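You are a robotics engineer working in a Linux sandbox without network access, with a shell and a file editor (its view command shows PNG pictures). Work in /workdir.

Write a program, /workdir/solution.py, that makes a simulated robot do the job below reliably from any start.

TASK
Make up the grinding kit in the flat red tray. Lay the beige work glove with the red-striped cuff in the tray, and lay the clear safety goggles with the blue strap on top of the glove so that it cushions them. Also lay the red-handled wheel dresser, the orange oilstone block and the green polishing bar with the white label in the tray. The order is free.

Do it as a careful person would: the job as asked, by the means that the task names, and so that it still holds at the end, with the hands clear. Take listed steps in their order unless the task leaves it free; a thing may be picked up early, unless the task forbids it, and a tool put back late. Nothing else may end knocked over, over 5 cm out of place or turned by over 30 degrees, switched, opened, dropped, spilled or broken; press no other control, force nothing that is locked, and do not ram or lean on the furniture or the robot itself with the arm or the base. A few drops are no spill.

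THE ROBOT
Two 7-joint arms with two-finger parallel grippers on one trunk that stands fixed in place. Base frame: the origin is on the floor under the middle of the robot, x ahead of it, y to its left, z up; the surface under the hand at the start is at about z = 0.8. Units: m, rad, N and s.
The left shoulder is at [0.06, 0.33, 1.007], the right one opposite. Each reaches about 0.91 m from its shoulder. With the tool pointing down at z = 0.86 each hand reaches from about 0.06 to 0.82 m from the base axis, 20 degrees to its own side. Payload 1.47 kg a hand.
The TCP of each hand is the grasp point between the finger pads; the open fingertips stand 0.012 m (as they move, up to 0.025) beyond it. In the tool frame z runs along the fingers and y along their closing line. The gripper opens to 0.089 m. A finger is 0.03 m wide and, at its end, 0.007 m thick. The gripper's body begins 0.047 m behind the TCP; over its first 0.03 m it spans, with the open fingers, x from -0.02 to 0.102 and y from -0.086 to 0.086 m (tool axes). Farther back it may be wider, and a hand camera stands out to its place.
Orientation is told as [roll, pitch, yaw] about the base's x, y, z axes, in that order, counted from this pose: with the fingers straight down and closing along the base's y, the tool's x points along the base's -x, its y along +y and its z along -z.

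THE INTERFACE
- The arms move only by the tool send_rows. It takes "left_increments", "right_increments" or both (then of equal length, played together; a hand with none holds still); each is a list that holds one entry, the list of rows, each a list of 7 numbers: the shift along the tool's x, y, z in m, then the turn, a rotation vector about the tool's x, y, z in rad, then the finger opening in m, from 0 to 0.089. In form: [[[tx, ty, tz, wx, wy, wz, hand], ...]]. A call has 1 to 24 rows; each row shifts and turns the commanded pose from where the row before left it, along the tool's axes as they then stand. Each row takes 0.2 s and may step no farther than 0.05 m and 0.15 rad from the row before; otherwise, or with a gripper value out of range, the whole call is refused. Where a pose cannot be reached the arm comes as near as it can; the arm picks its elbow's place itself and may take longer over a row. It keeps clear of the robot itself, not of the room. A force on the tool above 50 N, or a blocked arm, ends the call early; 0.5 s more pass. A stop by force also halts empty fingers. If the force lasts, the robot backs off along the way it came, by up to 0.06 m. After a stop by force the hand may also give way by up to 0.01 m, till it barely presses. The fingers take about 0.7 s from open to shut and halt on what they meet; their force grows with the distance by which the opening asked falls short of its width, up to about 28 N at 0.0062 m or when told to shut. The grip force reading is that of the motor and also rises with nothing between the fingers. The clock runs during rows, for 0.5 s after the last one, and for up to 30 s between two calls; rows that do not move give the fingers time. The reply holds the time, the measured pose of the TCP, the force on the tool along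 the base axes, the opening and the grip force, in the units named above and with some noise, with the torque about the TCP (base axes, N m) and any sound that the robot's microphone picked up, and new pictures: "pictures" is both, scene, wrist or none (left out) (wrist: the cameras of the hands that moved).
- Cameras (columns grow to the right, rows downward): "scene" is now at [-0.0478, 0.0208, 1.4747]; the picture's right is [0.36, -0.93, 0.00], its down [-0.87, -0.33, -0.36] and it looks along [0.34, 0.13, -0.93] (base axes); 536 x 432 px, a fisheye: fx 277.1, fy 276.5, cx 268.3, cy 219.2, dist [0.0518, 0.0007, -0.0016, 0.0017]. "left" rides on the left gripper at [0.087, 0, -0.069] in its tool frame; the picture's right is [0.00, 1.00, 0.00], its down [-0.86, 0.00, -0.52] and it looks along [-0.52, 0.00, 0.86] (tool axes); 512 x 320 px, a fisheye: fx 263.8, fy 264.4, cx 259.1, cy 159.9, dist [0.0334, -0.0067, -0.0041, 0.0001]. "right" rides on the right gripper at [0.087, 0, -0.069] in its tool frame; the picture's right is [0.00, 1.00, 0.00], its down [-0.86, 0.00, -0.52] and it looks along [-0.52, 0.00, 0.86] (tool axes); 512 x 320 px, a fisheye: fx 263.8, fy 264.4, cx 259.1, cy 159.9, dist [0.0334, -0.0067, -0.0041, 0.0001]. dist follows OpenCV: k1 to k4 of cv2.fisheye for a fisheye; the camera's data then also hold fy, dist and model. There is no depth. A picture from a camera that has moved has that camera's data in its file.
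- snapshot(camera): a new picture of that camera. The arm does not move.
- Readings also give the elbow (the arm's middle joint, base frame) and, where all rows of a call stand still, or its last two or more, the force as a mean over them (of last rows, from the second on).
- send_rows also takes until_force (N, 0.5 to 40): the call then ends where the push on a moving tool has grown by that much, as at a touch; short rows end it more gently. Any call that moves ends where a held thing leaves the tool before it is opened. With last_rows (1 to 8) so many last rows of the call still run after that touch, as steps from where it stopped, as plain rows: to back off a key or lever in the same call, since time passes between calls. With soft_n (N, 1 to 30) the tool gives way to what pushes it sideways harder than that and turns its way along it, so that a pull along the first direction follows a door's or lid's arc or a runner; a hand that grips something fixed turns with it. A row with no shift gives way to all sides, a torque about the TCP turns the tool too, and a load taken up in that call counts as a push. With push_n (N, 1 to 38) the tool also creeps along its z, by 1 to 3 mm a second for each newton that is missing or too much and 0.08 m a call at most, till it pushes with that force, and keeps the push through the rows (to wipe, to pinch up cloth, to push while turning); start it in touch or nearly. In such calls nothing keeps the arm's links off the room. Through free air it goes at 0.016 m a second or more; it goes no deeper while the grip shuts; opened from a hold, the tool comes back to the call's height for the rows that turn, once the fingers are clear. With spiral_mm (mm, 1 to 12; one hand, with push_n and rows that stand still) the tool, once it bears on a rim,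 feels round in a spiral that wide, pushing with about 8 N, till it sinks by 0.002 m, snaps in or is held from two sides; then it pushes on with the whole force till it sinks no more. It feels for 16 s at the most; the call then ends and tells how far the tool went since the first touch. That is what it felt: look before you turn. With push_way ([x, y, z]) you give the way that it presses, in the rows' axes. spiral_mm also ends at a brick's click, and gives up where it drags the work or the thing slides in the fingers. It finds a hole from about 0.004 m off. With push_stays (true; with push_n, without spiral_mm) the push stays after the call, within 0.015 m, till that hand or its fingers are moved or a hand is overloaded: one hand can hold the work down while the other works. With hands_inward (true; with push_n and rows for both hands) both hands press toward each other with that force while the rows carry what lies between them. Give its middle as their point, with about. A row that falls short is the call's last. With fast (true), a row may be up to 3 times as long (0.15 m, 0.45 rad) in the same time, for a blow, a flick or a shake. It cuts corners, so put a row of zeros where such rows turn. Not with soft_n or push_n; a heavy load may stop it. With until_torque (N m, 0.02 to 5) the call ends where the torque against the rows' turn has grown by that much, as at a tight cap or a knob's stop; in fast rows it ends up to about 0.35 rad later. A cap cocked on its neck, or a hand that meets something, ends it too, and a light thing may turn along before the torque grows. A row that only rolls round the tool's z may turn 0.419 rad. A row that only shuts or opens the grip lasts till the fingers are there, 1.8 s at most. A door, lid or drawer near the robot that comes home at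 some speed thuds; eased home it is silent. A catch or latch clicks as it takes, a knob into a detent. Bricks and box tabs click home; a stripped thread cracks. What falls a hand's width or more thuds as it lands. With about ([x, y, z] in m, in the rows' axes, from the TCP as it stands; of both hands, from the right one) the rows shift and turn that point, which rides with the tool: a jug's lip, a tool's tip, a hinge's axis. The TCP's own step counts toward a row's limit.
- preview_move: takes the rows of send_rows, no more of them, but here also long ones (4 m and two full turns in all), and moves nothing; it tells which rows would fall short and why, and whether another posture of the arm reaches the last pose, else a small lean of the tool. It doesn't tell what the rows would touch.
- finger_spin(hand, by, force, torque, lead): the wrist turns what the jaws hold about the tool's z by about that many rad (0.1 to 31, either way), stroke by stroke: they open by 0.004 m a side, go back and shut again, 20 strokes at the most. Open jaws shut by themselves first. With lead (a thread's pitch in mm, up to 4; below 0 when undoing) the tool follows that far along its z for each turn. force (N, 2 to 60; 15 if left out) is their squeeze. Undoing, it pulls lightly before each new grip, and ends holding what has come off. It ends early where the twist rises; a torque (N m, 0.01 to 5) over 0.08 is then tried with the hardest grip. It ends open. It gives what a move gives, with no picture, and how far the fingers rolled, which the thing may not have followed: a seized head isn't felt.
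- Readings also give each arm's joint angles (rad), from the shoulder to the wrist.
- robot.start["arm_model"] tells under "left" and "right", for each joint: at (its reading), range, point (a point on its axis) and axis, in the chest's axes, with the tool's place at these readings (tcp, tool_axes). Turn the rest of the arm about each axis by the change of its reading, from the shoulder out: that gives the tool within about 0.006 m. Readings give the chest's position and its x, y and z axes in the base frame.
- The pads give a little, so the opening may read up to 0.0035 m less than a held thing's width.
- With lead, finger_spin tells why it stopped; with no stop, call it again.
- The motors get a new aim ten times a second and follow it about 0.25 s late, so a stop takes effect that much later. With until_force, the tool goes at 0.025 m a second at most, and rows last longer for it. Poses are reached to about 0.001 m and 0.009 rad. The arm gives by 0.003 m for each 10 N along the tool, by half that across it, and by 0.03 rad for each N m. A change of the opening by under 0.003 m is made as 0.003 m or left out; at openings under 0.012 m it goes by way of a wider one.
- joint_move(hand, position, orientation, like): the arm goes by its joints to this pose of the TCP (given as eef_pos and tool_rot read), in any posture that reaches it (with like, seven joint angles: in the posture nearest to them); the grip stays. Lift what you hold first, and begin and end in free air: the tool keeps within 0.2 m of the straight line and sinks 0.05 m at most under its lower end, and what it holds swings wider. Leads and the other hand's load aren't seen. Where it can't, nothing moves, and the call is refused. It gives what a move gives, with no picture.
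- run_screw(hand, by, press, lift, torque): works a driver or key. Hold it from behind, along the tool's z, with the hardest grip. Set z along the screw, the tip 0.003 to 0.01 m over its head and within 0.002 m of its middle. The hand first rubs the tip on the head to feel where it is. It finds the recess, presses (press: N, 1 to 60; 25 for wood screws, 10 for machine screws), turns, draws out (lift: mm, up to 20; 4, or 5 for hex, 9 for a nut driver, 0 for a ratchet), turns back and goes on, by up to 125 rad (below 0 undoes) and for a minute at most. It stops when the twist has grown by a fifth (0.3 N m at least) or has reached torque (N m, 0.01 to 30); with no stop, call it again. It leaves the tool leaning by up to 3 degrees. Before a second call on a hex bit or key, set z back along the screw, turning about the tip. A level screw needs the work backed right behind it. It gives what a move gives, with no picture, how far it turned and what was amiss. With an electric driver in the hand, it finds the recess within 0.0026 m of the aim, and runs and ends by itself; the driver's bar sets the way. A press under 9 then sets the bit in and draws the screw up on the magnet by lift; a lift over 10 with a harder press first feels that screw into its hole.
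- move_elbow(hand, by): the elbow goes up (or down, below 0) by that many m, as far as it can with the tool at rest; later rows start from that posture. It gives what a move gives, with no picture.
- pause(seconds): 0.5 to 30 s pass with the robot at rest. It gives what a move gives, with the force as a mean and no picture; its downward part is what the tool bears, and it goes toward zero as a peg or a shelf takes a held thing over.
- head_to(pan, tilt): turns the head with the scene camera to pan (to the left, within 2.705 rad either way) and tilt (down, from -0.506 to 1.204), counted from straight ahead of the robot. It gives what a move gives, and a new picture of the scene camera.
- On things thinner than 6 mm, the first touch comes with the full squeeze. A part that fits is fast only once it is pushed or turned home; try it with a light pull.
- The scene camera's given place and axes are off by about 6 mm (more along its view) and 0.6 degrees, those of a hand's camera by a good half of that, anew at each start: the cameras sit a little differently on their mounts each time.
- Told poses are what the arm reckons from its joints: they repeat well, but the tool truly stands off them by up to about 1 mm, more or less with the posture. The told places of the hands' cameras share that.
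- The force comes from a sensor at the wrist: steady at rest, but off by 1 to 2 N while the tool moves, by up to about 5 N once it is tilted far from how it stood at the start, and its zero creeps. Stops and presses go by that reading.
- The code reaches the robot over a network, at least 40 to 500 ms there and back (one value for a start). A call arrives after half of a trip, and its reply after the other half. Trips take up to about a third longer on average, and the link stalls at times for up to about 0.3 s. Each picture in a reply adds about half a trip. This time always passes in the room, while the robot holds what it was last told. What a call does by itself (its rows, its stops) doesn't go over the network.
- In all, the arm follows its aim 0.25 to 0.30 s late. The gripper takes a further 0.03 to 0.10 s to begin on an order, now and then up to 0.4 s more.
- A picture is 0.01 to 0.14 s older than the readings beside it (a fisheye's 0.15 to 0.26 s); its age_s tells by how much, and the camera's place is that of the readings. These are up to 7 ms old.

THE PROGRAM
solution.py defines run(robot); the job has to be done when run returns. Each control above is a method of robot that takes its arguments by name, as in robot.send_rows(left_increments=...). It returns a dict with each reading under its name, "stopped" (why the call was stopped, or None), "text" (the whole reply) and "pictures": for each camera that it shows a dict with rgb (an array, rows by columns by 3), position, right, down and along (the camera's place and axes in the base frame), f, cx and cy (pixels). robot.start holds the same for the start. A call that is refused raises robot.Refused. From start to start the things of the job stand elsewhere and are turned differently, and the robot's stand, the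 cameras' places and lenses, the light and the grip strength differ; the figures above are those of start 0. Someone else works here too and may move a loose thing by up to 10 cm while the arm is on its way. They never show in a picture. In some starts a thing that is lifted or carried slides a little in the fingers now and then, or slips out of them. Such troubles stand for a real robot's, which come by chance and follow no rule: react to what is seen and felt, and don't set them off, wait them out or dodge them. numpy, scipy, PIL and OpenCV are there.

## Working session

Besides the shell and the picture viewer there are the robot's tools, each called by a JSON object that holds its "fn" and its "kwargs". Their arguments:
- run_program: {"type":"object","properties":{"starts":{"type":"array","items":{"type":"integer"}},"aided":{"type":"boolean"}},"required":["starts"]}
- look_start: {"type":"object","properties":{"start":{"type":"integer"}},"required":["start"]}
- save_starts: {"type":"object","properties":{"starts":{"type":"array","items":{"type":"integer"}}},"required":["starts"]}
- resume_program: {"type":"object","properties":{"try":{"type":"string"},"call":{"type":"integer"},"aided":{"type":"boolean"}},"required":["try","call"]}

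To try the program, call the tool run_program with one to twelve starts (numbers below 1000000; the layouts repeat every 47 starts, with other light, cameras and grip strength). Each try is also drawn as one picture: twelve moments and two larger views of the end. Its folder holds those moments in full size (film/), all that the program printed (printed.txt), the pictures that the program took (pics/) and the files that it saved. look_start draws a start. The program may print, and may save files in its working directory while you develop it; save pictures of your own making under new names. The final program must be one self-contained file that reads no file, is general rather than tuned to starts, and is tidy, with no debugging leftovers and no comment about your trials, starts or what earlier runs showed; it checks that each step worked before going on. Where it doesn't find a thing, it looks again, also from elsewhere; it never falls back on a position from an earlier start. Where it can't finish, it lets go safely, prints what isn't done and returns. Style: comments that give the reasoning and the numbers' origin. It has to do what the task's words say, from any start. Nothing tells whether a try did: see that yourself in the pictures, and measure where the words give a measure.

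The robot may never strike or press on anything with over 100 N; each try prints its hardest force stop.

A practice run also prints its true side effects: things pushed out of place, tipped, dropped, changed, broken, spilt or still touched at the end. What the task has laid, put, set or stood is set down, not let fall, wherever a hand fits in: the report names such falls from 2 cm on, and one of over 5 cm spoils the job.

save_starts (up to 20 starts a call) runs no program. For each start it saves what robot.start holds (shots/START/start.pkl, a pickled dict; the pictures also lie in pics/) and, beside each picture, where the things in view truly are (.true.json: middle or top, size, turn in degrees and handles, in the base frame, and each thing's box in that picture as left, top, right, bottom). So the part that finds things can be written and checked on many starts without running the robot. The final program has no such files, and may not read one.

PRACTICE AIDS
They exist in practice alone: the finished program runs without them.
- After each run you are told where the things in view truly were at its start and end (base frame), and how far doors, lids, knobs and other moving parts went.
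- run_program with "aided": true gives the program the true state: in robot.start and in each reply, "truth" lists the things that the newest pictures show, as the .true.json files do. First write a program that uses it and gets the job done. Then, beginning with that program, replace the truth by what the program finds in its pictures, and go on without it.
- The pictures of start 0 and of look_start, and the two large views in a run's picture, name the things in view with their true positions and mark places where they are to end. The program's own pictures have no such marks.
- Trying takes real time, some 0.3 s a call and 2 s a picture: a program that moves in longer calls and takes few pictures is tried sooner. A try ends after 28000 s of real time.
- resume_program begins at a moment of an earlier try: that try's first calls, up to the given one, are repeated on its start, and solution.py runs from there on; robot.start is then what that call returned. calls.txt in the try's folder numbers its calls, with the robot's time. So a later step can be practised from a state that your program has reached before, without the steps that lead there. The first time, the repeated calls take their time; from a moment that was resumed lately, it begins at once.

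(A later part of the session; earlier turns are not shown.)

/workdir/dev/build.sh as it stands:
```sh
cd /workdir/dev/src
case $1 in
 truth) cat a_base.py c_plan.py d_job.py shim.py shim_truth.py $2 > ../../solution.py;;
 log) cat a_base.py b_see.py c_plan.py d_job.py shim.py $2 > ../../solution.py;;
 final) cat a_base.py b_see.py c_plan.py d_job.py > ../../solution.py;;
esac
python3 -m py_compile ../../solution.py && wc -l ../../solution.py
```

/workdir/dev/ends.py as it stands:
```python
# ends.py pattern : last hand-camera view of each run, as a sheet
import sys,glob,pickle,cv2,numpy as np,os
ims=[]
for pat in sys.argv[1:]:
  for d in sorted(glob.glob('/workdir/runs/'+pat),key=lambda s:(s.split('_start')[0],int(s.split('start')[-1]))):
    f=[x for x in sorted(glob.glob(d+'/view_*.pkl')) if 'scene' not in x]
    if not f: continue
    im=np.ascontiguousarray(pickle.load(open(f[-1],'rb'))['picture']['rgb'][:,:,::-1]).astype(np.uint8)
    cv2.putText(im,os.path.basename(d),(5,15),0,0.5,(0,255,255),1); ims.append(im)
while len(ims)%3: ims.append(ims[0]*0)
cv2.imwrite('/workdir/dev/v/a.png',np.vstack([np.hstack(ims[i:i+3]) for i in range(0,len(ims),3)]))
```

{"fn": "run_program", "kwargs": {"starts": [106,107,108,109,110,111,112,113,114,115,116,117]}}

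```text
start 106: the program ran to its end; ended at 293 s after 138 calls; force stops 0; side effects: none; picture: runs/042_start106/film.png
truly, at the start (base frame, m): work gloves middle [0.525, 0.254, 0.813], turned -172.0 degrees; tray top [0.621, -0.088, 0.802], turned 171.0 degrees; safety goggles middle [0.629, 0.574, 0.837], turned 174.0 degrees; wheel dresser middle [0.472, -0.368, 0.812], turned -7.0 degrees; oilstone middle [0.664, -0.41, 0.81], turned -43.0 degrees; polishing bar middle [0.817, 0.239, 0.815], turned -131.0 degrees; red tray middle [0.621, -0.088, 0.812], turned 171.0 degrees
truly, at the end (base frame, m): work gloves middle [0.562, -0.136, 0.816], turned 169.0 degrees; tray top [0.621, -0.088, 0.802], turned 171.0 degrees; safety goggles middle [0.566, -0.13, 0.866], turned 98.0 degrees; wheel dresser middle [0.555, 0.003, 0.815], turned -9.0 degrees; oilstone middle [0.754, -0.171, 0.813], turned 81.0 degrees; polishing bar middle [0.718, -0.011, 0.818], turned 171.0 degrees
The kit is made up.

start 107: the program ran to its end; ended at 310 s after 143 calls; force stops 0; side effects: none; picture: runs/042_start107/film.png
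truly, at the start (base frame, m): work gloves middle [0.492, 0.552, 0.813], turned -113.0 degrees; tray top [0.65, -0.026, 0.802], turned -88.0 degrees; safety goggles middle [0.742, 0.511, 0.837], turned 170.0 degrees; wheel dresser middle [0.42, -0.14, 0.812], turned 66.0 degrees; oilstone middle [0.788, -0.339, 0.81], turned 92.0 degrees; polishing bar middle [0.672, 0.267, 0.815], turned 103.0 degrees; red tray middle [0.65, -0.026, 0.812], turned -88.0 degrees; spindle oil aerosol can middle [0.65, 0.794, 0.92], turned 60.0 degrees
truly, at the end (base frame, m): work gloves middle [0.69, 0.031, 0.816], turned 90.0 degrees; tray top [0.65, -0.026, 0.802], turned -88.0 degrees; safety goggles middle [0.699, 0.023, 0.866], turned -176.0 degrees; wheel dresser middle [0.562, -0.067, 0.815], turned 92.0 degrees; oilstone middle [0.679, -0.17, 0.813], turned -178.0 degrees; polishing bar middle [0.561, 0.092, 0.818], turned 92.0 degrees
The kit is made up.

start 108: the program ran to its end; ended at 361 s after 153 calls; force stops 0; side effects: none; picture: runs/042_start108/film.png
truly, at the start (base frame, m): work gloves middle [0.469, 0.253, 0.813], turned 90.0 degrees; tray top [0.665, -0.109, 0.802], turned 15.0 degrees; safety goggles middle [0.76, 0.349, 0.837], turned -179.0 degrees; wheel dresser middle [0.488, -0.395, 0.812], turned -18.0 degrees; oilstone middle [0.849, -0.398, 0.81], turned -156.0 degrees; polishing bar middle [0.631, 0.277, 0.815], turned 86.0 degrees; red tray middle [0.665, -0.109, 0.812], turned 15.0 degrees
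truly, at the end (base frame, m): work gloves middle [0.691, -0.059, 0.816], turned -169.0 degrees; tray top [0.665, -0.109, 0.802], turned 15.0 degrees; safety goggles middle [0.7, -0.069, 0.866], turned 140.0 degrees; wheel dresser middle [0.729, -0.184, 0.815], turned 16.0 degrees; oilstone middle [0.507, -0.085, 0.813], turned -74.0 degrees; polishing bar middle [0.569, -0.225, 0.82], turned 15.0 degrees
Setback: the bar slipped out of the fingers
The kit is made up.

start 109: the program ran to its end; ended at 315 s after 147 calls; force stops 0; side effects: none; picture: runs/042_start109/film.png
truly, at the start (base frame, m): work gloves middle [0.55, 0.436, 0.813], turned -73.0 degrees; tray top [0.547, -0.123, 0.802], turned 5.0 degrees; safety goggles middle [0.791, 0.447, 0.837], turned 18.0 degrees; wheel dresser middle [0.488, -0.411, 0.812], turned -20.0 degrees; oilstone middle [0.833, -0.387, 0.81], turned 28.0 degrees; polishing bar middle [0.801, 0.165, 0.815], turned 80.0 degrees; red tray middle [0.547, -0.123, 0.812], turned 5.0 degrees
truly, at the end (base frame, m): work gloves middle [0.488, -0.085, 0.816], turned -176.0 degrees; tray top [0.547, -0.123, 0.802], turned 5.0 degrees; safety goggles middle [0.494, -0.083, 0.866], turned -85.0 degrees; wheel dresser middle [0.476, -0.221, 0.815], turned 6.0 degrees; oilstone middle [0.675, -0.202, 0.813], turned 6.0 degrees; polishing bar middle [0.681, -0.06, 0.818], turned 86.0 degrees
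The kit is made up.

start 110: the program ran to its end; ended at 324 s after 144 calls; force stops 0; side effects: none; picture: runs/042_start110/film.png
truly, at the start (base frame, m): work gloves middle [0.431, 0.305, 0.813], turned 88.0 degrees; tray top [0.658, -0.057, 0.802], turned 174.0 degrees; safety goggles middle [0.786, 0.561, 0.837], turned 8.0 degrees; wheel dresser middle [0.506, -0.394, 0.812], turned 4.0 degrees; oilstone middle [0.632, -0.263, 0.81], turned 179.0 degrees; polishing bar middle [0.703, 0.288, 0.815], turned -27.0 degrees; red tray middle [0.658, -0.057, 0.812], turned 174.0 degrees
truly, at the end (base frame, m): work gloves middle [0.705, -0.02, 0.816], turned 173.0 degrees; tray top [0.658, -0.057, 0.802], turned 174.0 degrees; safety goggles middle [0.711, -0.019, 0.866], turned -98.0 degrees; wheel dresser middle [0.58, -0.138, 0.815], turned -6.0 degrees; oilstone middle [0.743, -0.158, 0.813], turned 174.0 degrees; polishing bar middle [0.52, -0.01, 0.818], turned -96.0 degrees
The kit is made up.

start 111: the program ran to its end; ended at 299 s after 139 calls; force stops 0; side effects: none; picture: runs/042_start111/film.png
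truly, at the start (base frame, m): work gloves middle [0.491, 0.302, 0.813], turned 36.0 degrees; tray top [0.56, -0.081, 0.802], turned 17.0 degrees; safety goggles middle [0.776, 0.507, 0.837], turned -33.0 degrees; wheel dresser middle [0.598, -0.414, 0.812], turned 174.0 degrees; oilstone middle [0.78, -0.387, 0.81], turned 118.0 degrees; polishing bar middle [0.844, 0.273, 0.815], turned -38.0 degrees; red tray middle [0.56, -0.081, 0.812], turned 17.0 degrees
truly, at the end (base frame, m): work gloves middle [0.502, -0.052, 0.816], turned 15.0 degrees; tray top [0.56, -0.081, 0.802], turned 17.0 degrees; safety goggles middle [0.499, -0.055, 0.866], turned -75.0 degrees; wheel dresser middle [0.516, -0.189, 0.815], turned -163.0 degrees; oilstone middle [0.677, -0.14, 0.813], turned -163.0 degrees; polishing bar middle [0.687, -0.008, 0.818], turned -74.0 degrees
The kit is made up.

start 112: the program ran to its end; ended at 313 s after 148 calls; force stops 0; side effects: none; picture: runs/042_start112/film.png
truly, at the start (base frame, m): work gloves middle [0.467, 0.35, 0.813], turned -100.0 degrees; tray top [0.652, -0.008, 0.802], turned -170.0 degrees; safety goggles middle [0.598, 0.642, 0.837], turned -106.0 degrees; wheel dresser middle [0.436, -0.377, 0.812], turned 159.0 degrees; oilstone middle [0.669, -0.343, 0.81], turned 135.0 degrees; polishing bar middle [0.682, 0.454, 0.815], turned -138.0 degrees; red tray middle [0.652, -0.008, 0.812], turned -170.0 degrees; spindle oil aerosol can middle [0.65, 0.801, 0.92], turned 60.0 degrees
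truly, at the end (base frame, m): work gloves middle [0.686, 0.044, 0.816], turned -174.0 degrees; tray top [0.652, -0.008, 0.802], turned -171.0 degrees; safety goggles middle [0.693, 0.048, 0.866], turned -81.0 degrees; wheel dresser middle [0.701, -0.09, 0.815], turned -171.0 degrees; oilstone middle [0.499, 0.03, 0.813], turned 100.0 degrees; polishing bar middle [0.546, -0.108, 0.818], turned -171.0 degrees
The kit is made up.

start 113: the program ran to its end; ended at 306 s after 140 calls; force stops 0; side effects: none; picture: runs/042_start113/film.png
truly, at the start (base frame, m): work gloves middle [0.421, 0.365, 0.813], turned 161.0 degrees; tray top [0.528, -0.1, 0.802], turned -88.0 degrees; safety goggles middle [0.714, 0.462, 0.837], turned 57.0 degrees; wheel dresser middle [0.339, -0.343, 0.812], turned -91.0 degrees; oilstone middle [0.74, -0.412, 0.81], turned 171.0 degrees; polishing bar middle [0.742, 0.224, 0.815], turned -41.0 degrees; red tray middle [0.528, -0.1, 0.812], turned -88.0 degrees
truly, at the end (base frame, m): work gloves middle [0.47, -0.049, 0.816], turned 90.0 degrees; tray top [0.528, -0.1, 0.802], turned -88.0 degrees; safety goggles middle [0.483, -0.054, 0.866], turned 0.0 degrees; wheel dresser middle [0.612, -0.193, 0.815], turned -88.0 degrees; oilstone middle [0.47, -0.247, 0.813], turned -178.0 degrees; polishing bar middle [0.617, -0.024, 0.818], turned -88.0 degrees; spindle oil aerosol can middle [0.528, 0.72, 0.92], turned 60.0 degrees
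The kit is made up.

start 114: the program ran to its end; ended at 298 s after 137 calls; force stops 0; side effects: none; picture: runs/042_start114/film.png
truly, at the start (base frame, m): work gloves middle [0.42, 0.251, 0.813], turned -5.0 degrees; tray top [0.577, -0.097, 0.802], turned 1.0 degrees; safety goggles middle [0.761, 0.544, 0.837], turned 71.0 degrees; wheel dresser middle [0.353, -0.355, 0.812], turned 26.0 degrees; oilstone middle [0.731, -0.293, 0.81], turned 4.0 degrees; polishing bar middle [0.727, 0.142, 0.815], turned -25.0 degrees; red tray middle [0.577, -0.097, 0.812], turned 1.0 degrees
truly, at the end (base frame, m): work gloves middle [0.521, -0.056, 0.816], turned -180.0 degrees; tray top [0.577, -0.097, 0.802], turned 1.0 degrees; safety goggles middle [0.53, -0.055, 0.866], turned -88.0 degrees; wheel dresser middle [0.721, -0.134, 0.815], turned 92.0 degrees; oilstone middle [0.602, -0.18, 0.813], turned 2.0 degrees; polishing bar middle [0.459, -0.183, 0.818], turned 2.0 degrees; spindle oil aerosol can middle [0.523, 0.72, 0.92], turned 60.0 degrees
The kit is made up.

start 115: the program ran to its end; ended at 386 s after 194 calls; force stops 0; side effects: none; picture: runs/042_start115/film.png
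truly, at the start (base frame, m): work gloves middle [0.601, 0.232, 0.813], turned 7.0 degrees; tray top [0.674, -0.079, 0.802], turned -2.0 degrees; safety goggles middle [0.752, 0.494, 0.837], turned 3.0 degrees; wheel dresser middle [0.502, -0.357, 0.812], turned -156.0 degrees; oilstone middle [0.817, -0.416, 0.81], turned -30.0 degrees; polishing bar middle [0.91, 0.253, 0.815], turned -40.0 degrees; red tray middle [0.674, -0.079, 0.812], turned -2.0 degrees; spindle oil aerosol can middle [0.757, 0.72, 0.92], turned 60.0 degrees
truly, at the end (base frame, m): work gloves middle [0.723, -0.044, 0.816], turned 173.0 degrees; tray top [0.674, -0.08, 0.802], turned -2.0 degrees; safety goggles middle [0.735, -0.043, 0.866], turned -83.0 degrees; wheel dresser middle [0.708, -0.171, 0.815], turned 178.0 degrees; oilstone middle [0.551, -0.159, 0.813], turned -2.0 degrees; polishing bar middle [0.531, -0.025, 0.818], turned -92.0 degrees
The kit is made up.

start 116: the program ran to its end; ended at 313 s after 151 calls; force stops 0; side effects: none; picture: runs/042_start116/film.png
truly, at the start (base frame, m): work gloves middle [0.441, 0.439, 0.813], turned -100.0 degrees; tray top [0.605, -0.144, 0.802], turned 7.0 degrees; safety goggles middle [0.762, 0.341, 0.837], turned 89.0 degrees; wheel dresser middle [0.443, -0.454, 0.812], turned 21.0 degrees; oilstone middle [0.701, -0.384, 0.81], turned -15.0 degrees; polishing bar middle [0.605, 0.29, 0.815], turned -100.0 degrees; red tray middle [0.605, -0.144, 0.812], turned 7.0 degrees
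truly, at the end (base frame, m): work gloves middle [0.64, -0.1, 0.816], turned -176.0 degrees; tray top [0.605, -0.144, 0.802], turned 7.0 degrees; safety goggles middle [0.646, -0.1, 0.866], turned -86.0 degrees; wheel dresser middle [0.653, -0.229, 0.815], turned 7.0 degrees; oilstone middle [0.496, -0.249, 0.813], turned 7.0 degrees; polishing bar middle [0.457, -0.1, 0.818], turned -83.0 degrees
Setback: the dresser slipped out of the fingers
The kit is made up.

start 117: the program ran to its end; ended at 358 s after 167 calls; force stops 0; side effects: none; picture: runs/042_start117/film.png
truly, at the start (base frame, m): work gloves middle [0.526, 0.403, 0.813], turned 113.0 degrees; tray top [0.562, -0.016, 0.802], turned -6.0 degrees; safety goggles middle [0.796, 0.465, 0.837], turned -149.0 degrees; wheel dresser middle [0.463, -0.321, 0.812], turned 85.0 degrees; oilstone middle [0.807, -0.322, 0.81], turned -92.0 degrees; polishing bar middle [0.864, 0.198, 0.815], turned 78.0 degrees; red tray middle [0.562, -0.016, 0.812], turned -6.0 degrees
truly, at the end (base frame, m): work gloves middle [0.611, 0.019, 0.816], turned 170.0 degrees; tray top [0.562, -0.016, 0.802], turned -6.0 degrees; safety goggles middle [0.617, 0.029, 0.866], turned -96.0 degrees; wheel dresser middle [0.459, -0.085, 0.815], turned 174.0 degrees; oilstone middle [0.425, 0.055, 0.813], turned -96.0 degrees; polishing bar middle [0.661, -0.115, 0.818], turned -5.0 degrees
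Setback: the glove slipped out of the fingers
Setback: the bar slipped out of the fingers
The kit is made up.
```

```bash
cd /workdir; python3 dev/ends.py '042_*'; cat dev/ev.sh; grep -n "Setback" -B12 runs/042_start108/log.txt | cut -c1-170 | head -30
```

```text
# ev.sh run : events and truth at each picture, compact
python3 - "$@" <<'P'
import sys,re,glob
name=sys.argv[2] if len(sys.argv)>2 else 'glove'
lo,hi=(int(sys.argv[3]),int(sys.argv[4])) if len(sys.argv)>4 else (0,9999)
n=0;last=None
for l in open(glob.glob('/workdir/runs/'+sys.argv[1]+'/log.txt')[0]):
    m=re.match(r' *(\d+) +([\d.]+) ',l)
    if m: n=int(m.group(1))
    if not lo<=n<=hi: continue
    if 'PICTURE' in l:
        t=' '.join(re.findall(r'(?:%s|tray)\([^)]*\)'%name,l))
        if t!=last: print(n,l.split()[3],t)
        last=t
    elif re.match(r'(DROP|Setback|Not|The)',l) or re.match(r' +(FREE|ARRANGE|PLAN|SEEN) (%s|from)'%name,l): print(n,re.sub(r' +',' ',l.rstrip())[:170])
P
68-    PLAN bar [0.632 0.278 1.502 0.8  ] left cost 3.3 open 0.053 pick [ 0.   -0.17  3.14] hold [ 0.   -0.08  3.14] at [0.    0.001 0.031] spot [-0.144  0.063  1.571] ta
69- 56  150.8 l reach<travel<view            n15  p [0.6324, 0.2568, 0.9568] r [-0.0, -0.0, 1.5] F [-0.2, -0.1, 0.2] w 0.0889 q [-2.4, -0.5, 2.4, 1.6, 0.3, 1.2, -1.7] 
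70- 58  152.2 PICTURE left view<inspect<approach 
71-      SEEN goggles 0.761 0.349 -180 z0.800 shown 0.76 match 0.81 doubt 5 moved 6
72-    PLAN bar [0.631 0.278 1.5   0.8  ] left cost 2.2 open 0.053 pick [ 0.   -0.17  3.14] hold [ 0.   -0.08  3.14] at [0.    0.001 0.031] spot [-0.144  0.063  1.571] ta
73- 59  156.5 l reach<travel<approach        n5   p [0.628, 0.278, 0.8766] r [-0.16, 0.0, 1.5] F [-0.1, 0.1, 0.1] w 0.0528 q [-2.4, -0.4, 2.4, 1.9, 0.4, 0.8, -1.8] 
74- 61  157.8 PICTURE left approach<put<attempt 
75- 62  161.2 l lower<descend<move_thing     n9  u3.0 p [0.6288, 0.2775, 0.8326] r [-0.17, -0.0, 1.5] F [-0.3, 0.1, -0.1] w 0.0528 q [-2.4, -0.5, 2.4, 2.0, 0.5, 0.7, -1.9
76- 63  163.0 l set_fingers<grip<move_thing  n1   p [0.6286, 0.2776, 0.8349] r [-0.17, 0.01, 1.5] F [-0.8, 0.4, 3.1] w 0.0364 q [-2.4, -0.5, 2.4, 2.0, 0.5, 0.7, -1.9] 
77- 64  164.7 l haul<move_thing<put          n4   p [0.6282, 0.2776, 0.8777] r [-0.17, 0.0, 1.5] F [0.0, 0.3, -1.5] w 0.0357 q [-2.3, -0.4, 2.4, 1.9, 0.4, 0.8, -1.8] 
78- 65  166.6 l haul<carry<move_thing        n5   p [0.5938, 0.1709, 0.877] r [-0.15, 0.0, 1.6] F [-0.2, 0.3, -1.5] w 0.0357 q [-2.1, -0.4, 2.3, 2.0, 0.4, 0.8, -1.5] 
79- 66  168.2 l haul<carry<move_thing        n5   p [0.559, 0.066, 0.8771] r [-0.12, 0.0, 1.7] F [-0.1, 0.5, 0.1] w 0.0000 q [-1.9, -0.5, 2.4, 1.9, 0.3, 0.8, -1.2] STOP s
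80:Setback: the bar slipped out of the fingers
```

View /workdir/dev/v/a.png

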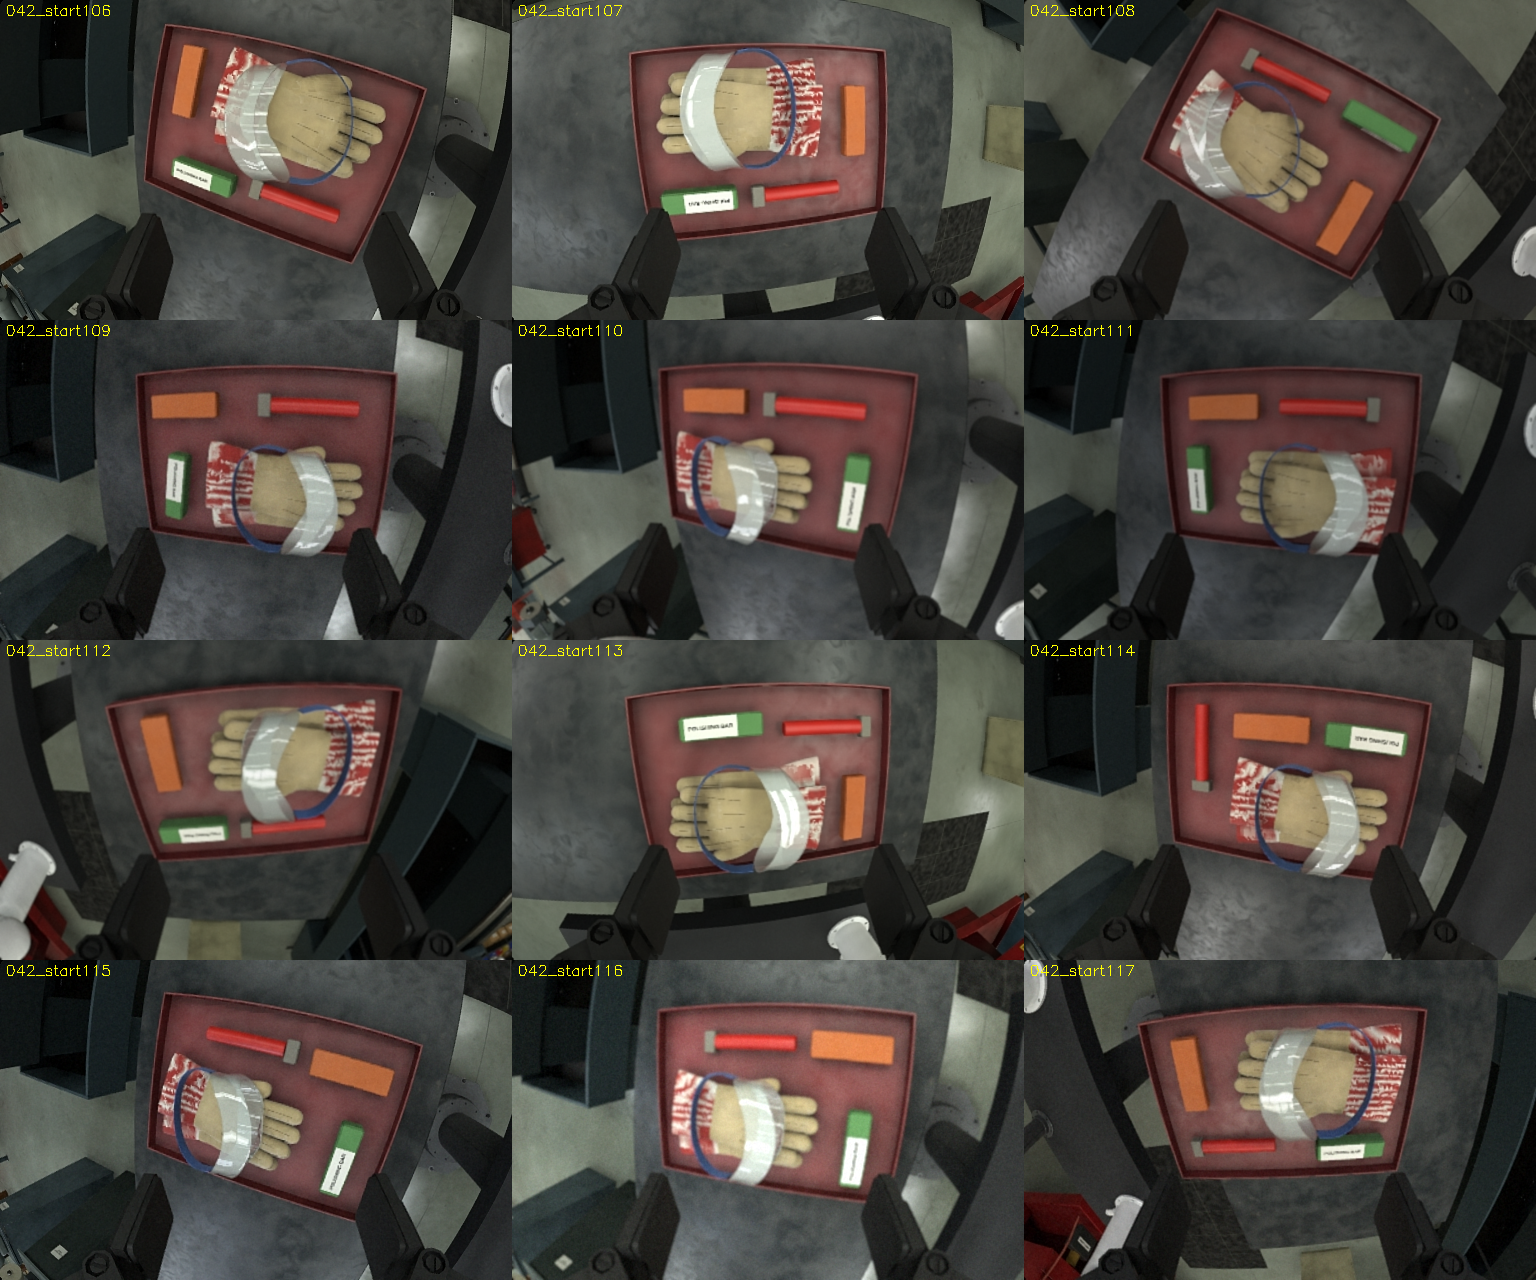

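```bash
cd /workdir/dev; sed -i 's/^SEED=1;/SEED=2;/' x16.py; bash build.sh log ../x16.py
```

```text
1754 ../../solution.py
```

{"fn": "run_program", "kwargs": {"starts": [67,68,69,70,71,72,73,74,75,76,77,78], "aided": true}}

```text
start 67: the program ran to its end; ended at 408 s after 217 calls; force stops 0; side effects: none; picture: runs/043_start67/film.png
truly, at the start (base frame, m): work gloves middle [0.42, 0.251, 0.813], turned -5.0 degrees; tray top [0.577, -0.097, 0.802], turned 1.0 degrees; safety goggles middle [0.761, 0.544, 0.837], turned 71.0 degrees; wheel dresser middle [0.353, -0.355, 0.812], turned 26.0 degrees; oilstone middle [0.731, -0.293, 0.81], turned 4.0 degrees; polishing bar middle [0.727, 0.142, 0.815], turned -25.0 degrees; red tray middle [0.577, -0.097, 0.812], turned 1.0 degrees
truly, at the end (base frame, m): work gloves middle [0.619, -0.057, 0.816], turned -179.0 degrees; tray top [0.577, -0.098, 0.802], turned 1.0 degrees; safety goggles middle [0.631, -0.047, 0.866], turned -91.0 degrees; wheel dresser middle [0.543, -0.188, 0.815], turned 1.0 degrees; oilstone middle [0.701, -0.185, 0.813], turned 1.0 degrees; polishing bar middle [0.437, -0.083, 0.818], turned -88.0 degrees; spindle oil aerosol can middle [0.523, 0.72, 0.92], turned 60.0 degrees
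DROP bar [0.634 0.071 0.876] ([0.684, 0.11, 0.815], -36.0, 0, [0.8, 0.83])
Setback: the bar slipped out of the fingers
DROP stone [ 0.708 -0.225  0.873] ([0.708, -0.211, 0.813], 4.0, 0, [0.803, 0.823])
DROP dresser [ 0.457 -0.269  0.873] ([0.459, -0.362, 0.812], 3.0, 15, [0.796, 0.828])
DROP goggles [0.645 0.123 0.913] ([0.709, 0.141, 0.837], -80.0, 1, [0.799, 0.876])
The kit is made up.

start 68: the program ran to its end; ended at 408 s after 196 calls; force stops 0; side effects: none; picture: runs/043_start68/film.png
truly, at the start (base frame, m): work gloves middle [0.601, 0.232, 0.813], turned 7.0 degrees; tray top [0.674, -0.079, 0.802], turned -2.0 degrees; safety goggles middle [0.752, 0.494, 0.837], turned 3.0 degrees; wheel dresser middle [0.502, -0.357, 0.812], turned -156.0 degrees; oilstone middle [0.817, -0.416, 0.81], turned -30.0 degrees; polishing bar middle [0.91, 0.253, 0.815], turned -40.0 degrees; red tray middle [0.674, -0.079, 0.812], turned -2.0 degrees; spindle oil aerosol can middle [0.757, 0.72, 0.92], turned 60.0 degrees
truly, at the end (base frame, m): work gloves middle [0.718, -0.049, 0.816], turned 175.0 degrees; tray top [0.673, -0.09, 0.802], turned -4.0 degrees; safety goggles middle [0.726, -0.044, 0.866], turned -92.0 degrees; wheel dresser middle [0.714, -0.183, 0.815], turned 177.0 degrees; oilstone middle [0.556, -0.157, 0.813], turned 3.0 degrees; polishing bar middle [0.53, -0.037, 0.818], turned -94.0 degrees
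DROP bar [0.74  0.141 0.88 ] ([0.76, 0.139, 0.815], -31.0, 0, [0.8, 0.83])
DROP stone [ 0.781 -0.196  0.876] ([0.792, -0.197, 0.813], -4.0, 0, [0.803, 0.823])
DROP dresser [ 0.633 -0.241  0.872] ([0.653, -0.306, 0.812], 169.0, 169, [0.797, 0.827])
DROP goggles [ 0.676 -0.053  0.911] ([0.73, -0.045, 0.866], -77.0, 1, [0.828, 0.905])
The kit is made up.

start 69: the program ran to its end; ended at 1210 s after 563 calls; force stops 0; side effects: tray was pushed out of place; picture: runs/043_start69/film.png
truly, at the start (base frame, m): work gloves middle [0.441, 0.439, 0.813], turned -100.0 degrees; tray top [0.605, -0.144, 0.802], turned 7.0 degrees; safety goggles middle [0.762, 0.341, 0.837], turned 89.0 degrees; wheel dresser middle [0.443, -0.454, 0.812], turned 21.0 degrees; oilstone middle [0.701, -0.384, 0.81], turned -15.0 degrees; polishing bar middle [0.605, 0.29, 0.815], turned -100.0 degrees; red tray middle [0.605, -0.144, 0.812], turned 7.0 degrees
truly, at the end (base frame, m): work gloves middle [0.737, -0.006, 0.816], turned -175.0 degrees; tray top [0.721, -0.005, 0.802], turned 7.0 degrees; safety goggles middle [0.751, -0.002, 0.866], turned -71.0 degrees; wheel dresser middle [0.476, -0.417, 0.812], turned 9.0 degrees; oilstone middle [0.571, -0.096, 0.813], turned 97.0 degrees; polishing bar middle [0.558, 0.036, 0.818], turned -83.0 degrees
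DROP bar [ 0.487 -0.018  0.875] ([0.493, -0.018, 0.841], -86.0, 4, [0.822, 0.86])
DROP stone [ 0.591 -0.316  0.873] ([0.589, -0.32, 0.81], 5.0, 0, [0.8, 0.82])
DROP goggles [0.75  0.143 0.918] ([0.732, 0.249, 0.837], 31.0, 1, [0.799, 0.876])
Not done: dresser

start 70: the program ran to its end; ended at 628 s after 286 calls; force stops 0; side effects: dresser on the floor; dresser was dropped, not set down; wheel dresser was let fall 76 cm into its place; picture: runs/043_start70/film.png
truly, at the start (base frame, m): work gloves middle [0.526, 0.403, 0.813], turned 113.0 degrees; tray top [0.562, -0.016, 0.802], turned -6.0 degrees; safety goggles middle [0.796, 0.465, 0.837], turned -149.0 degrees; wheel dresser middle [0.463, -0.321, 0.812], turned 85.0 degrees; oilstone middle [0.807, -0.322, 0.81], turned -92.0 degrees; polishing bar middle [0.864, 0.198, 0.815], turned 78.0 degrees; red tray middle [0.562, -0.016, 0.812], turned -6.0 degrees
truly, at the end (base frame, m): work gloves middle [0.612, 0.02, 0.816], turned 172.0 degrees; tray top [0.562, -0.016, 0.802], turned -6.0 degrees; safety goggles middle [0.62, 0.023, 0.866], turned -93.0 degrees; wheel dresser middle [0.305, -0.338, 0.012], turned -69.0 degrees; oilstone middle [0.608, -0.111, 0.813], turned -6.0 degrees; polishing bar middle [0.421, 0.041, 0.818], turned 80.0 degrees
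DROP bar [0.804 0.116 0.884] ([0.826, 0.109, 0.815], 84.0, 0, [0.8, 0.83])
DROP stone [ 0.573 -0.177  0.876] ([0.56, -0.202, 0.81], -11.0, 0, [0.8, 0.82])
DROP dresser [ 0.449 -0.208  0.873] ([0.305, -0.338, 0.012], -69.0, 15, [-0.004, 0.028])
Setback: cannot find the dresser
Setback: cannot find the dresser
Setback: cannot find the dresser
Setback: cannot find the dresser
DROP goggles [0.641 0.205 0.912] ([0.699, 0.178, 0.849], -123.0, 10, [0.794, 0.904])
Not done: dresser

start 71: the program ran to its end; ended at 510 s after 238 calls; force stops 0; side effects: none; picture: runs/043_start71/film.png
truly, at the start (base frame, m): work gloves middle [0.566, 0.494, 0.813], turned -99.0 degrees; tray top [0.73, -0.05, 0.802], turned -88.0 degrees; safety goggles middle [0.812, 0.406, 0.837], turned 174.0 degrees; wheel dresser middle [0.604, -0.343, 0.812], turned -43.0 degrees; oilstone middle [0.766, -0.352, 0.81], turned -81.0 degrees; polishing bar middle [0.69, 0.243, 0.815], turned -111.0 degrees; red tray middle [0.73, -0.05, 0.812], turned -88.0 degrees
truly, at the end (base frame, m): work gloves middle [0.79, -0.005, 0.816], turned 85.0 degrees; tray top [0.735, -0.051, 0.802], turned -89.0 degrees; safety goggles middle [0.785, -0.011, 0.866], turned 177.0 degrees; wheel dresser middle [0.648, -0.115, 0.815], turned -89.0 degrees; oilstone middle [0.75, -0.195, 0.813], turned 1.0 degrees; polishing bar middle [0.652, 0.068, 0.818], turned -88.0 degrees
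DROP bar [0.662 0.117 0.873] ([0.662, 0.115, 0.831], -98.0, 13, [0.803, 0.86])
Setback: the stone slipped out of the fingers
DROP stone [ 0.682 -0.222  0.876] ([0.687, -0.222, 0.827], -88.0, 13, [0.803, 0.85])
DROP dresser [ 0.628 -0.238  0.874] ([0.625, -0.23, 0.837], -65.0, 0, [0.825, 0.848])
DROP goggles [0.795 0.06  0.911] ([0.789, 0.008, 0.866], 177.0, 0, [0.828, 0.905])
The kit is made up.

start 72: the program ran to its end; ended at 622 s after 280 calls; force stops 0; side effects: none; picture: runs/043_start72/film.png
truly, at the start (base frame, m): work gloves middle [0.493, 0.443, 0.813], turned 96.0 degrees; tray top [0.757, 0.039, 0.802], turned -104.0 degrees; safety goggles middle [0.793, 0.575, 0.837], turned -95.0 degrees; wheel dresser middle [0.562, -0.334, 0.812], turned 175.0 degrees; oilstone middle [0.79, -0.307, 0.81], turned 114.0 degrees; polishing bar middle [0.845, 0.403, 0.815], turned -57.0 degrees; red tray middle [0.757, 0.039, 0.812], turned -104.0 degrees; spindle oil aerosol can middle [0.607, 0.77, 0.92], turned 60.0 degrees
truly, at the end (base frame, m): work gloves middle [0.808, 0.072, 0.816], turned 74.0 degrees; tray top [0.755, 0.036, 0.802], turned -105.0 degrees; safety goggles middle [0.819, 0.217, 0.862], turned -158.0 degrees; wheel dresser middle [0.649, -0.011, 0.815], turned -106.0 degrees; oilstone middle [0.744, -0.112, 0.813], turned 166.0 degrees; polishing bar middle [0.696, 0.174, 0.818], turned -107.0 degrees
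DROP bar [0.721 0.211 0.88 ] ([0.726, 0.194, 0.818], -103.0, 0, [0.803, 0.833])
DROP stone [ 0.751 -0.154  0.877] ([0.764, -0.142, 0.813], 160.0, 0, [0.803, 0.823])
Setback: the stone slipped out of the fingers
DROP dresser [ 0.631 -0.068  0.873] ([0.636, -0.059, 0.815], -118.0, 0, [0.803, 0.827])
DROP goggles [0.801 0.265 0.91 ] ([0.819, 0.217, 0.862], -158.0, 22, [0.784, 0.939])
Setback: cannot find the goggles
Setback: cannot find the goggles
Setback: cannot find the goggles
Setback: cannot find the goggles
Not done: goggles

start 73: the program ran to its end; ended at 551 s after 257 calls; force stops 0; side effects: none; picture: runs/043_start73/film.png
truly, at the start (base frame, m): work gloves middle [0.536, 0.259, 0.813], turned -2.0 degrees; tray top [0.746, -0.15, 0.802], turned -88.0 degrees; safety goggles middle [0.6, 0.477, 0.837], turned 158.0 degrees; wheel dresser middle [0.519, -0.322, 0.812], turned -88.0 degrees; oilstone middle [0.727, -0.463, 0.81], turned 147.0 degrees; polishing bar middle [0.792, 0.206, 0.815], turned 95.0 degrees
truly, at the end (base frame, m): work gloves middle [0.786, -0.085, 0.816], turned 92.0 degrees; tray top [0.745, -0.148, 0.802], turned -88.0 degrees; safety goggles middle [0.794, -0.072, 0.866], turned 169.0 degrees; wheel dresser middle [0.662, -0.188, 0.815], turned -88.0 degrees; oilstone middle [0.779, -0.287, 0.813], turned -177.0 degrees; polishing bar middle [0.653, -0.031, 0.818], turned 93.0 degrees
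Setback: the bar slipped out of the fingers
DROP bar [0.71  0.079 0.879] ([0.714, 0.082, 0.834], 94.0, 19, [0.8, 0.867])
Setback: the bar slipped out of the fingers
DROP stone [ 0.748 -0.35   0.875] ([0.751, -0.328, 0.813], -174.0, 0, [0.803, 0.823])
DROP dresser [ 0.612 -0.26   0.874] ([0.682, -0.249, 0.815], -92.0, 168, [0.8, 0.83])
DROP goggles [0.753 0.321 0.912] ([0.734, 0.286, 0.837], -170.0, 1, [0.799, 0.876])
The kit is made up.

start 74: the program ran to its end; ended at 443 s after 200 calls; force stops 0; side effects: none; picture: runs/043_start74/film.png
truly, at the start (base frame, m): work gloves middle [0.459, 0.388, 0.813], turned 28.0 degrees; tray top [0.636, 0.009, 0.802], turned -92.0 degrees; safety goggles middle [0.743, 0.521, 0.837], turned 175.0 degrees; wheel dresser middle [0.362, -0.222, 0.812], turned -42.0 degrees; oilstone middle [0.755, -0.322, 0.81], turned 12.0 degrees; polishing bar middle [0.714, 0.352, 0.815], turned 20.0 degrees; red tray middle [0.636, 0.009, 0.812], turned -92.0 degrees
truly, at the end (base frame, m): work gloves middle [0.679, -0.046, 0.816], turned 87.0 degrees; tray top [0.636, 0.0, 0.802], turned -92.0 degrees; safety goggles middle [0.688, -0.043, 0.866], turned -175.0 degrees; wheel dresser middle [0.551, -0.093, 0.815], turned -93.0 degrees; oilstone middle [0.562, 0.128, 0.813], turned 87.0 degrees; polishing bar middle [0.688, 0.138, 0.818], turned -5.0 degrees
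DROP bar [0.692 0.182 0.873] ([0.693, 0.183, 0.818], -1.0, 0, [0.803, 0.833])
DROP stone [ 0.616 -0.019  0.875] ([0.615, -0.018, 0.839], 65.0, 0, [0.829, 0.849])
DROP dresser [ 0.449 -0.169  0.874] ([0.444, -0.159, 0.812], -64.0, 1, [0.8, 0.824])
DROP goggles [0.717 0.253 0.912] ([0.714, 0.203, 0.862], -178.0, 6, [0.813, 0.91])
The kit is made up.

start 75: the program ran to its end; ended at 695 s after 349 calls; force stops 0; side effects: stone tipped; picture: runs/043_start75/film.png
truly, at the start (base frame, m): work gloves middle [0.467, 0.437, 0.813], turned 177.0 degrees; tray top [0.709, -0.1, 0.802], turned -88.0 degrees; safety goggles middle [0.77, 0.36, 0.837], turned 116.0 degrees; wheel dresser middle [0.444, -0.151, 0.812], turned -66.0 degrees; oilstone middle [0.798, -0.404, 0.81], turned 4.0 degrees; polishing bar middle [0.738, 0.172, 0.815], turned -153.0 degrees; red tray middle [0.709, -0.1, 0.812], turned -88.0 degrees
truly, at the end (base frame, m): work gloves middle [0.745, -0.047, 0.816], turned 91.0 degrees; tray top [0.709, -0.1, 0.802], turned -88.0 degrees; safety goggles middle [0.756, -0.053, 0.866], turned -180.0 degrees; wheel dresser middle [0.616, -0.155, 0.815], turned -88.0 degrees; oilstone middle [0.712, -0.254, 0.823], turned 1.0 degrees; polishing bar middle [0.618, 0.021, 0.818], turned -89.0 degrees
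DROP bar [0.686 0.104 0.876] ([0.687, 0.107, 0.84], -125.0, 0, [0.825, 0.855])
DROP stone [ 0.758 -0.305  0.876] ([0.763, -0.284, 0.823], 2.0, 90, [0.803, 0.843])
Setback: cannot make out the stone from close by
Setback: cannot make out the stone from close by
Setback: cannot make out the stone from close by
Setback: the fingers did not close on the stone
Setback: the fingers did not close on the stone
DROP dresser [ 0.528 -0.157  0.872] ([0.526, -0.141, 0.812], -78.0, 6, [0.799, 0.826])
DROP goggles [0.773 0.098 0.914] ([0.764, 0.048, 0.864], 169.0, 5, [0.816, 0.913])
The kit is made up.

start 76: the program ran to its end; ended at 386 s after 191 calls; force stops 0; side effects: stone tipped; picture: runs/043_start76/film.png
truly, at the start (base frame, m): work gloves middle [0.502, 0.295, 0.813], turned 172.0 degrees; tray top [0.527, -0.019, 0.802], turned 0.0 degrees; safety goggles middle [0.529, 0.577, 0.837], turned -83.0 degrees; wheel dresser middle [0.468, -0.295, 0.812], turned 103.0 degrees; oilstone middle [0.548, -0.345, 0.81], turned -85.0 degrees; polishing bar middle [0.776, 0.179, 0.815], turned -84.0 degrees; red tray middle [0.527, -0.019, 0.812], turned 0.0 degrees
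truly, at the end (base frame, m): work gloves middle [0.572, -0.075, 0.816], turned 180.0 degrees; tray top [0.527, -0.019, 0.802], turned 0.0 degrees; safety goggles middle [0.578, -0.071, 0.866], turned -90.0 degrees; wheel dresser middle [0.623, 0.07, 0.815], turned 180.0 degrees; oilstone middle [0.406, 0.068, 0.813], turned 0.0 degrees; polishing bar middle [0.383, -0.052, 0.818], turned -89.0 degrees
DROP bar [0.62  0.087 0.878] ([0.627, 0.081, 0.83], -88.0, 12, [0.803, 0.857])
DROP stone [0.418 0.02  0.878] ([0.431, 0.068, 0.813], -3.0, 180, [0.803, 0.823])
DROP dresser [ 0.522 -0.038  0.872] ([0.534, -0.043, 0.841], 156.0, 1, [0.829, 0.853])
DROP goggles [0.503 0.184 0.907] ([0.564, 0.217, 0.837], -79.0, 1, [0.799, 0.876])
The kit is made up.

start 77: the program ran to its end; ended at 591 s after 303 calls; force stops 0; side effects: none; picture: runs/043_start77/film.png
truly, at the start (base frame, m): work gloves middle [0.511, 0.253, 0.813], turned 7.0 degrees; tray top [0.473, -0.072, 0.802], turned -90.0 degrees; safety goggles middle [0.542, 0.552, 0.837], turned 140.0 degrees; wheel dresser middle [0.403, -0.386, 0.812], turned 137.0 degrees; oilstone middle [0.669, -0.349, 0.81], turned 99.0 degrees; polishing bar middle [0.793, 0.383, 0.815], turned -74.0 degrees; red tray middle [0.473, -0.072, 0.812], turned -90.0 degrees
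truly, at the end (base frame, m): work gloves middle [0.452, -0.037, 0.816], turned -90.0 degrees; tray top [0.473, -0.072, 0.802], turned -90.0 degrees; safety goggles middle [0.445, -0.029, 0.866], turned 3.0 degrees; wheel dresser middle [0.572, -0.163, 0.818], turned 90.0 degrees; oilstone middle [0.463, -0.217, 0.813], turned -179.0 degrees; polishing bar middle [0.569, 0.064, 0.82], turned -89.0 degrees
DROP bar [0.626 0.153 0.878] ([0.667, 0.155, 0.817], -84.0, 90, [0.8, 0.835])
DROP stone [ 0.599 -0.302  0.872] ([0.598, -0.305, 0.828], 135.0, 18, [0.8, 0.855])
DROP dresser [ 0.445 -0.322  0.873] ([0.447, -0.331, 0.823], 133.0, 11, [0.798, 0.848])
Setback: the dresser slipped out of the fingers
Setback: the dresser slipped out of the fingers
Setback: the dresser slipped out of the fingers
Setback: the dresser slipped out of the fingers
Setback: the dresser slipped out of the fingers
Setback: the dresser slipped out of the fingers
DROP goggles [ 0.446 -0.085  0.91 ] ([0.444, -0.032, 0.866], 2.0, 1, [0.828, 0.905])
The kit is made up.

start 78: the program ran to its end; ended at 518 s after 214 calls; force stops 0; side effects: none; picture: runs/043_start78/film.png
truly, at the start (base frame, m): work gloves middle [0.444, 0.262, 0.813], turned 94.0 degrees; tray top [0.556, -0.15, 0.802], turned -88.0 degrees; safety goggles middle [0.818, 0.323, 0.837], turned 179.0 degrees; wheel dresser middle [0.565, -0.441, 0.812], turned 10.0 degrees; oilstone middle [0.788, -0.351, 0.81], turned 71.0 degrees; polishing bar middle [0.617, 0.262, 0.815], turned 75.0 degrees; red tray middle [0.556, -0.15, 0.812], turned -88.0 degrees
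truly, at the end (base frame, m): work gloves middle [0.503, -0.196, 0.816], turned 92.0 degrees; tray top [0.556, -0.15, 0.802], turned -88.0 degrees; safety goggles middle [0.505, -0.202, 0.866], turned 171.0 degrees; wheel dresser middle [0.649, -0.183, 0.815], turned 92.0 degrees; oilstone middle [0.642, -0.028, 0.813], turned 92.0 degrees; polishing bar middle [0.494, -0.001, 0.82], turned 8.0 degrees; spindle oil aerosol can middle [0.556, 0.67, 0.92], turned 60.0 degrees
DROP bar [0.523 0.047 0.874] ([0.529, 0.003, 0.82], 5.0, 90, [0.803, 0.838])
DROP stone [ 0.664 -0.087  0.876] ([0.668, -0.082, 0.813], 90.0, 0, [0.803, 0.823])
DROP dresser [ 0.634 -0.22   0.874] ([0.631, -0.229, 0.815], 76.0, 1, [0.803, 0.827])
DROP goggles [0.606 0.011 0.911] ([0.617, -0.046, 0.866], -170.0, 9, [0.814, 0.918])
The kit is made up.
```

```bash
cd /workdir; bash dev/ev.sh 043_start69 bar 55 330 | cut -c1-150 | head -70
```

```text
57 left tray(0.605 -0.144 7 z0.800-0.825 t0) bar(0.605 0.290 -100 z0.800-0.830 t0)
57  ARRANGE from [0.043 0.045] 179 None (3.8s)
57  PLAN bar [0.605 0.288 1.391 0.8 ] left cost 0.2 open 0.065 pick [0. 0. 3.14] hold [0. 0. 3.14] at [0. 0. 0.029] spot [-0.144 0.063 1.571] target 0
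60  PLAN bar [0.606 0.291 1.396 0.8 ] left cost 0.5 open 0.065 pick [ 0. -0.17 3.14] hold [ 0. -0.08 3.14] at [0. 0.001 0.031] spot [-0.144 0.063 1.57
68 DROP bar [ 0.487 -0.018 0.875] ([0.493, -0.018, 0.841], -86.0, 4, [0.822, 0.86])
68 Setback: .
70  PLAN bar [ 0.487 -0.018 0. 0.8 ] right cost 2.7 open 0.075 pick [ 0.6 0.17 -0.2 ] hold [0.6 0.08 0. ] at [-0.013 0.002 0.035] spot [-0.144 0.054 4
77 right tray(0.605 -0.144 7 z0.800-0.825 t0) bar(0.493 -0.018 -86 z0.822-0.860 t4)
77  SEEN bar 0.491 -0.027 -86 z0.802 shown 1.00 match 0.95 doubt 4 moved 99
77  PLAN bar [ 0.491 -0.027 -1.5 0.828] left cost 0.7 open 0.078 pick [0.15 0. 0. ] hold [0.15 0. 0. ] at [-0.002 0. 0.031] spot [-0.144 0.063 4.712] 
84  SEEN bar 0.494 -0.013 -86 z0.802 shown 1.00 match 0.92 doubt 4 moved 14
87  SEEN bar 0.494 -0.021 -85 z0.802 shown 1.00 match 0.93 doubt 5 moved 8
87  PLAN bar [ 0.494 -0.021 -1.487 0.828] left cost 0.6 open 0.078 pick [0.15 0. 0. ] hold [0.15 0. 0. ] at [-0.002 0. 0.031] spot [-0.144 0.063 4.712
90  SEEN bar 0.494 -0.014 -86 z0.802 shown 1.00 match 0.91 doubt 4 moved 7
100 left tray(0.605 -0.144 7 z0.800-0.825 t0) bar(0.455 -0.096 -83 z0.803-0.833 t0)
113 DROP stone [ 0.591 -0.316 0.873] ([0.589, -0.32, 0.81], 5.0, 0, [0.8, 0.82])
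113 Setback: .
171 right tray(0.608 -0.064 2 z0.800-0.825 t0) bar(0.462 -0.005 -88 z0.803-0.833 t0)
171  SEEN bar 0.457 -0.005 -87 z0.800 shown 0.83 match 0.99 doubt 7 moved 95
185 right tray(0.720 -0.005 7 z0.800-0.825 t0) bar(0.569 0.064 -83 z0.803-0.833 t0)
185  SEEN bar 0.567 0.066 -83 z0.802 shown 1.00 match 1.00 doubt 7 moved 135
212 right tray(0.721 -0.005 7 z0.800-0.825 t0) bar(0.569 0.064 -83 z0.803-0.833 t0)
212  ARRANGE from [0.023 0.001] 179 None (3.2s)
212  PLAN bar [ 0.567 0.067 -1.432 0.825] left cost 0.6 open 0.078 pick [0.3 0. 0. ] hold [0.3 0. 0. ] at [-0.005 0. 0.032] spot [-0.156 0.063 4.712] 
217  PLAN bar [ 0.57 0.065 -1.448 0.802] left cost 4.6 open 0.065 pick [ 0.6 -0.17 0. ] hold [ 0.6 -0.08 0. ] at [-0.013 -0.002 0.035] spot [-0.156 0.
230 left tray(0.721 -0.005 7 z0.800-0.825 t0) bar(0.558 0.036 -83 z0.803-0.833 t0)
235  SEEN bar 0.554 0.032 -84 z0.802 shown 0.59 match 1.02 doubt 8 moved 10
255  SEEN bar 0.555 0.038 -83 z0.802 shown 0.89 match 1.02 doubt 7 moved 7
258  SEEN bar 0.554 0.032 -84 z0.802 shown 0.61 match 1.02 doubt 8 moved 7
```

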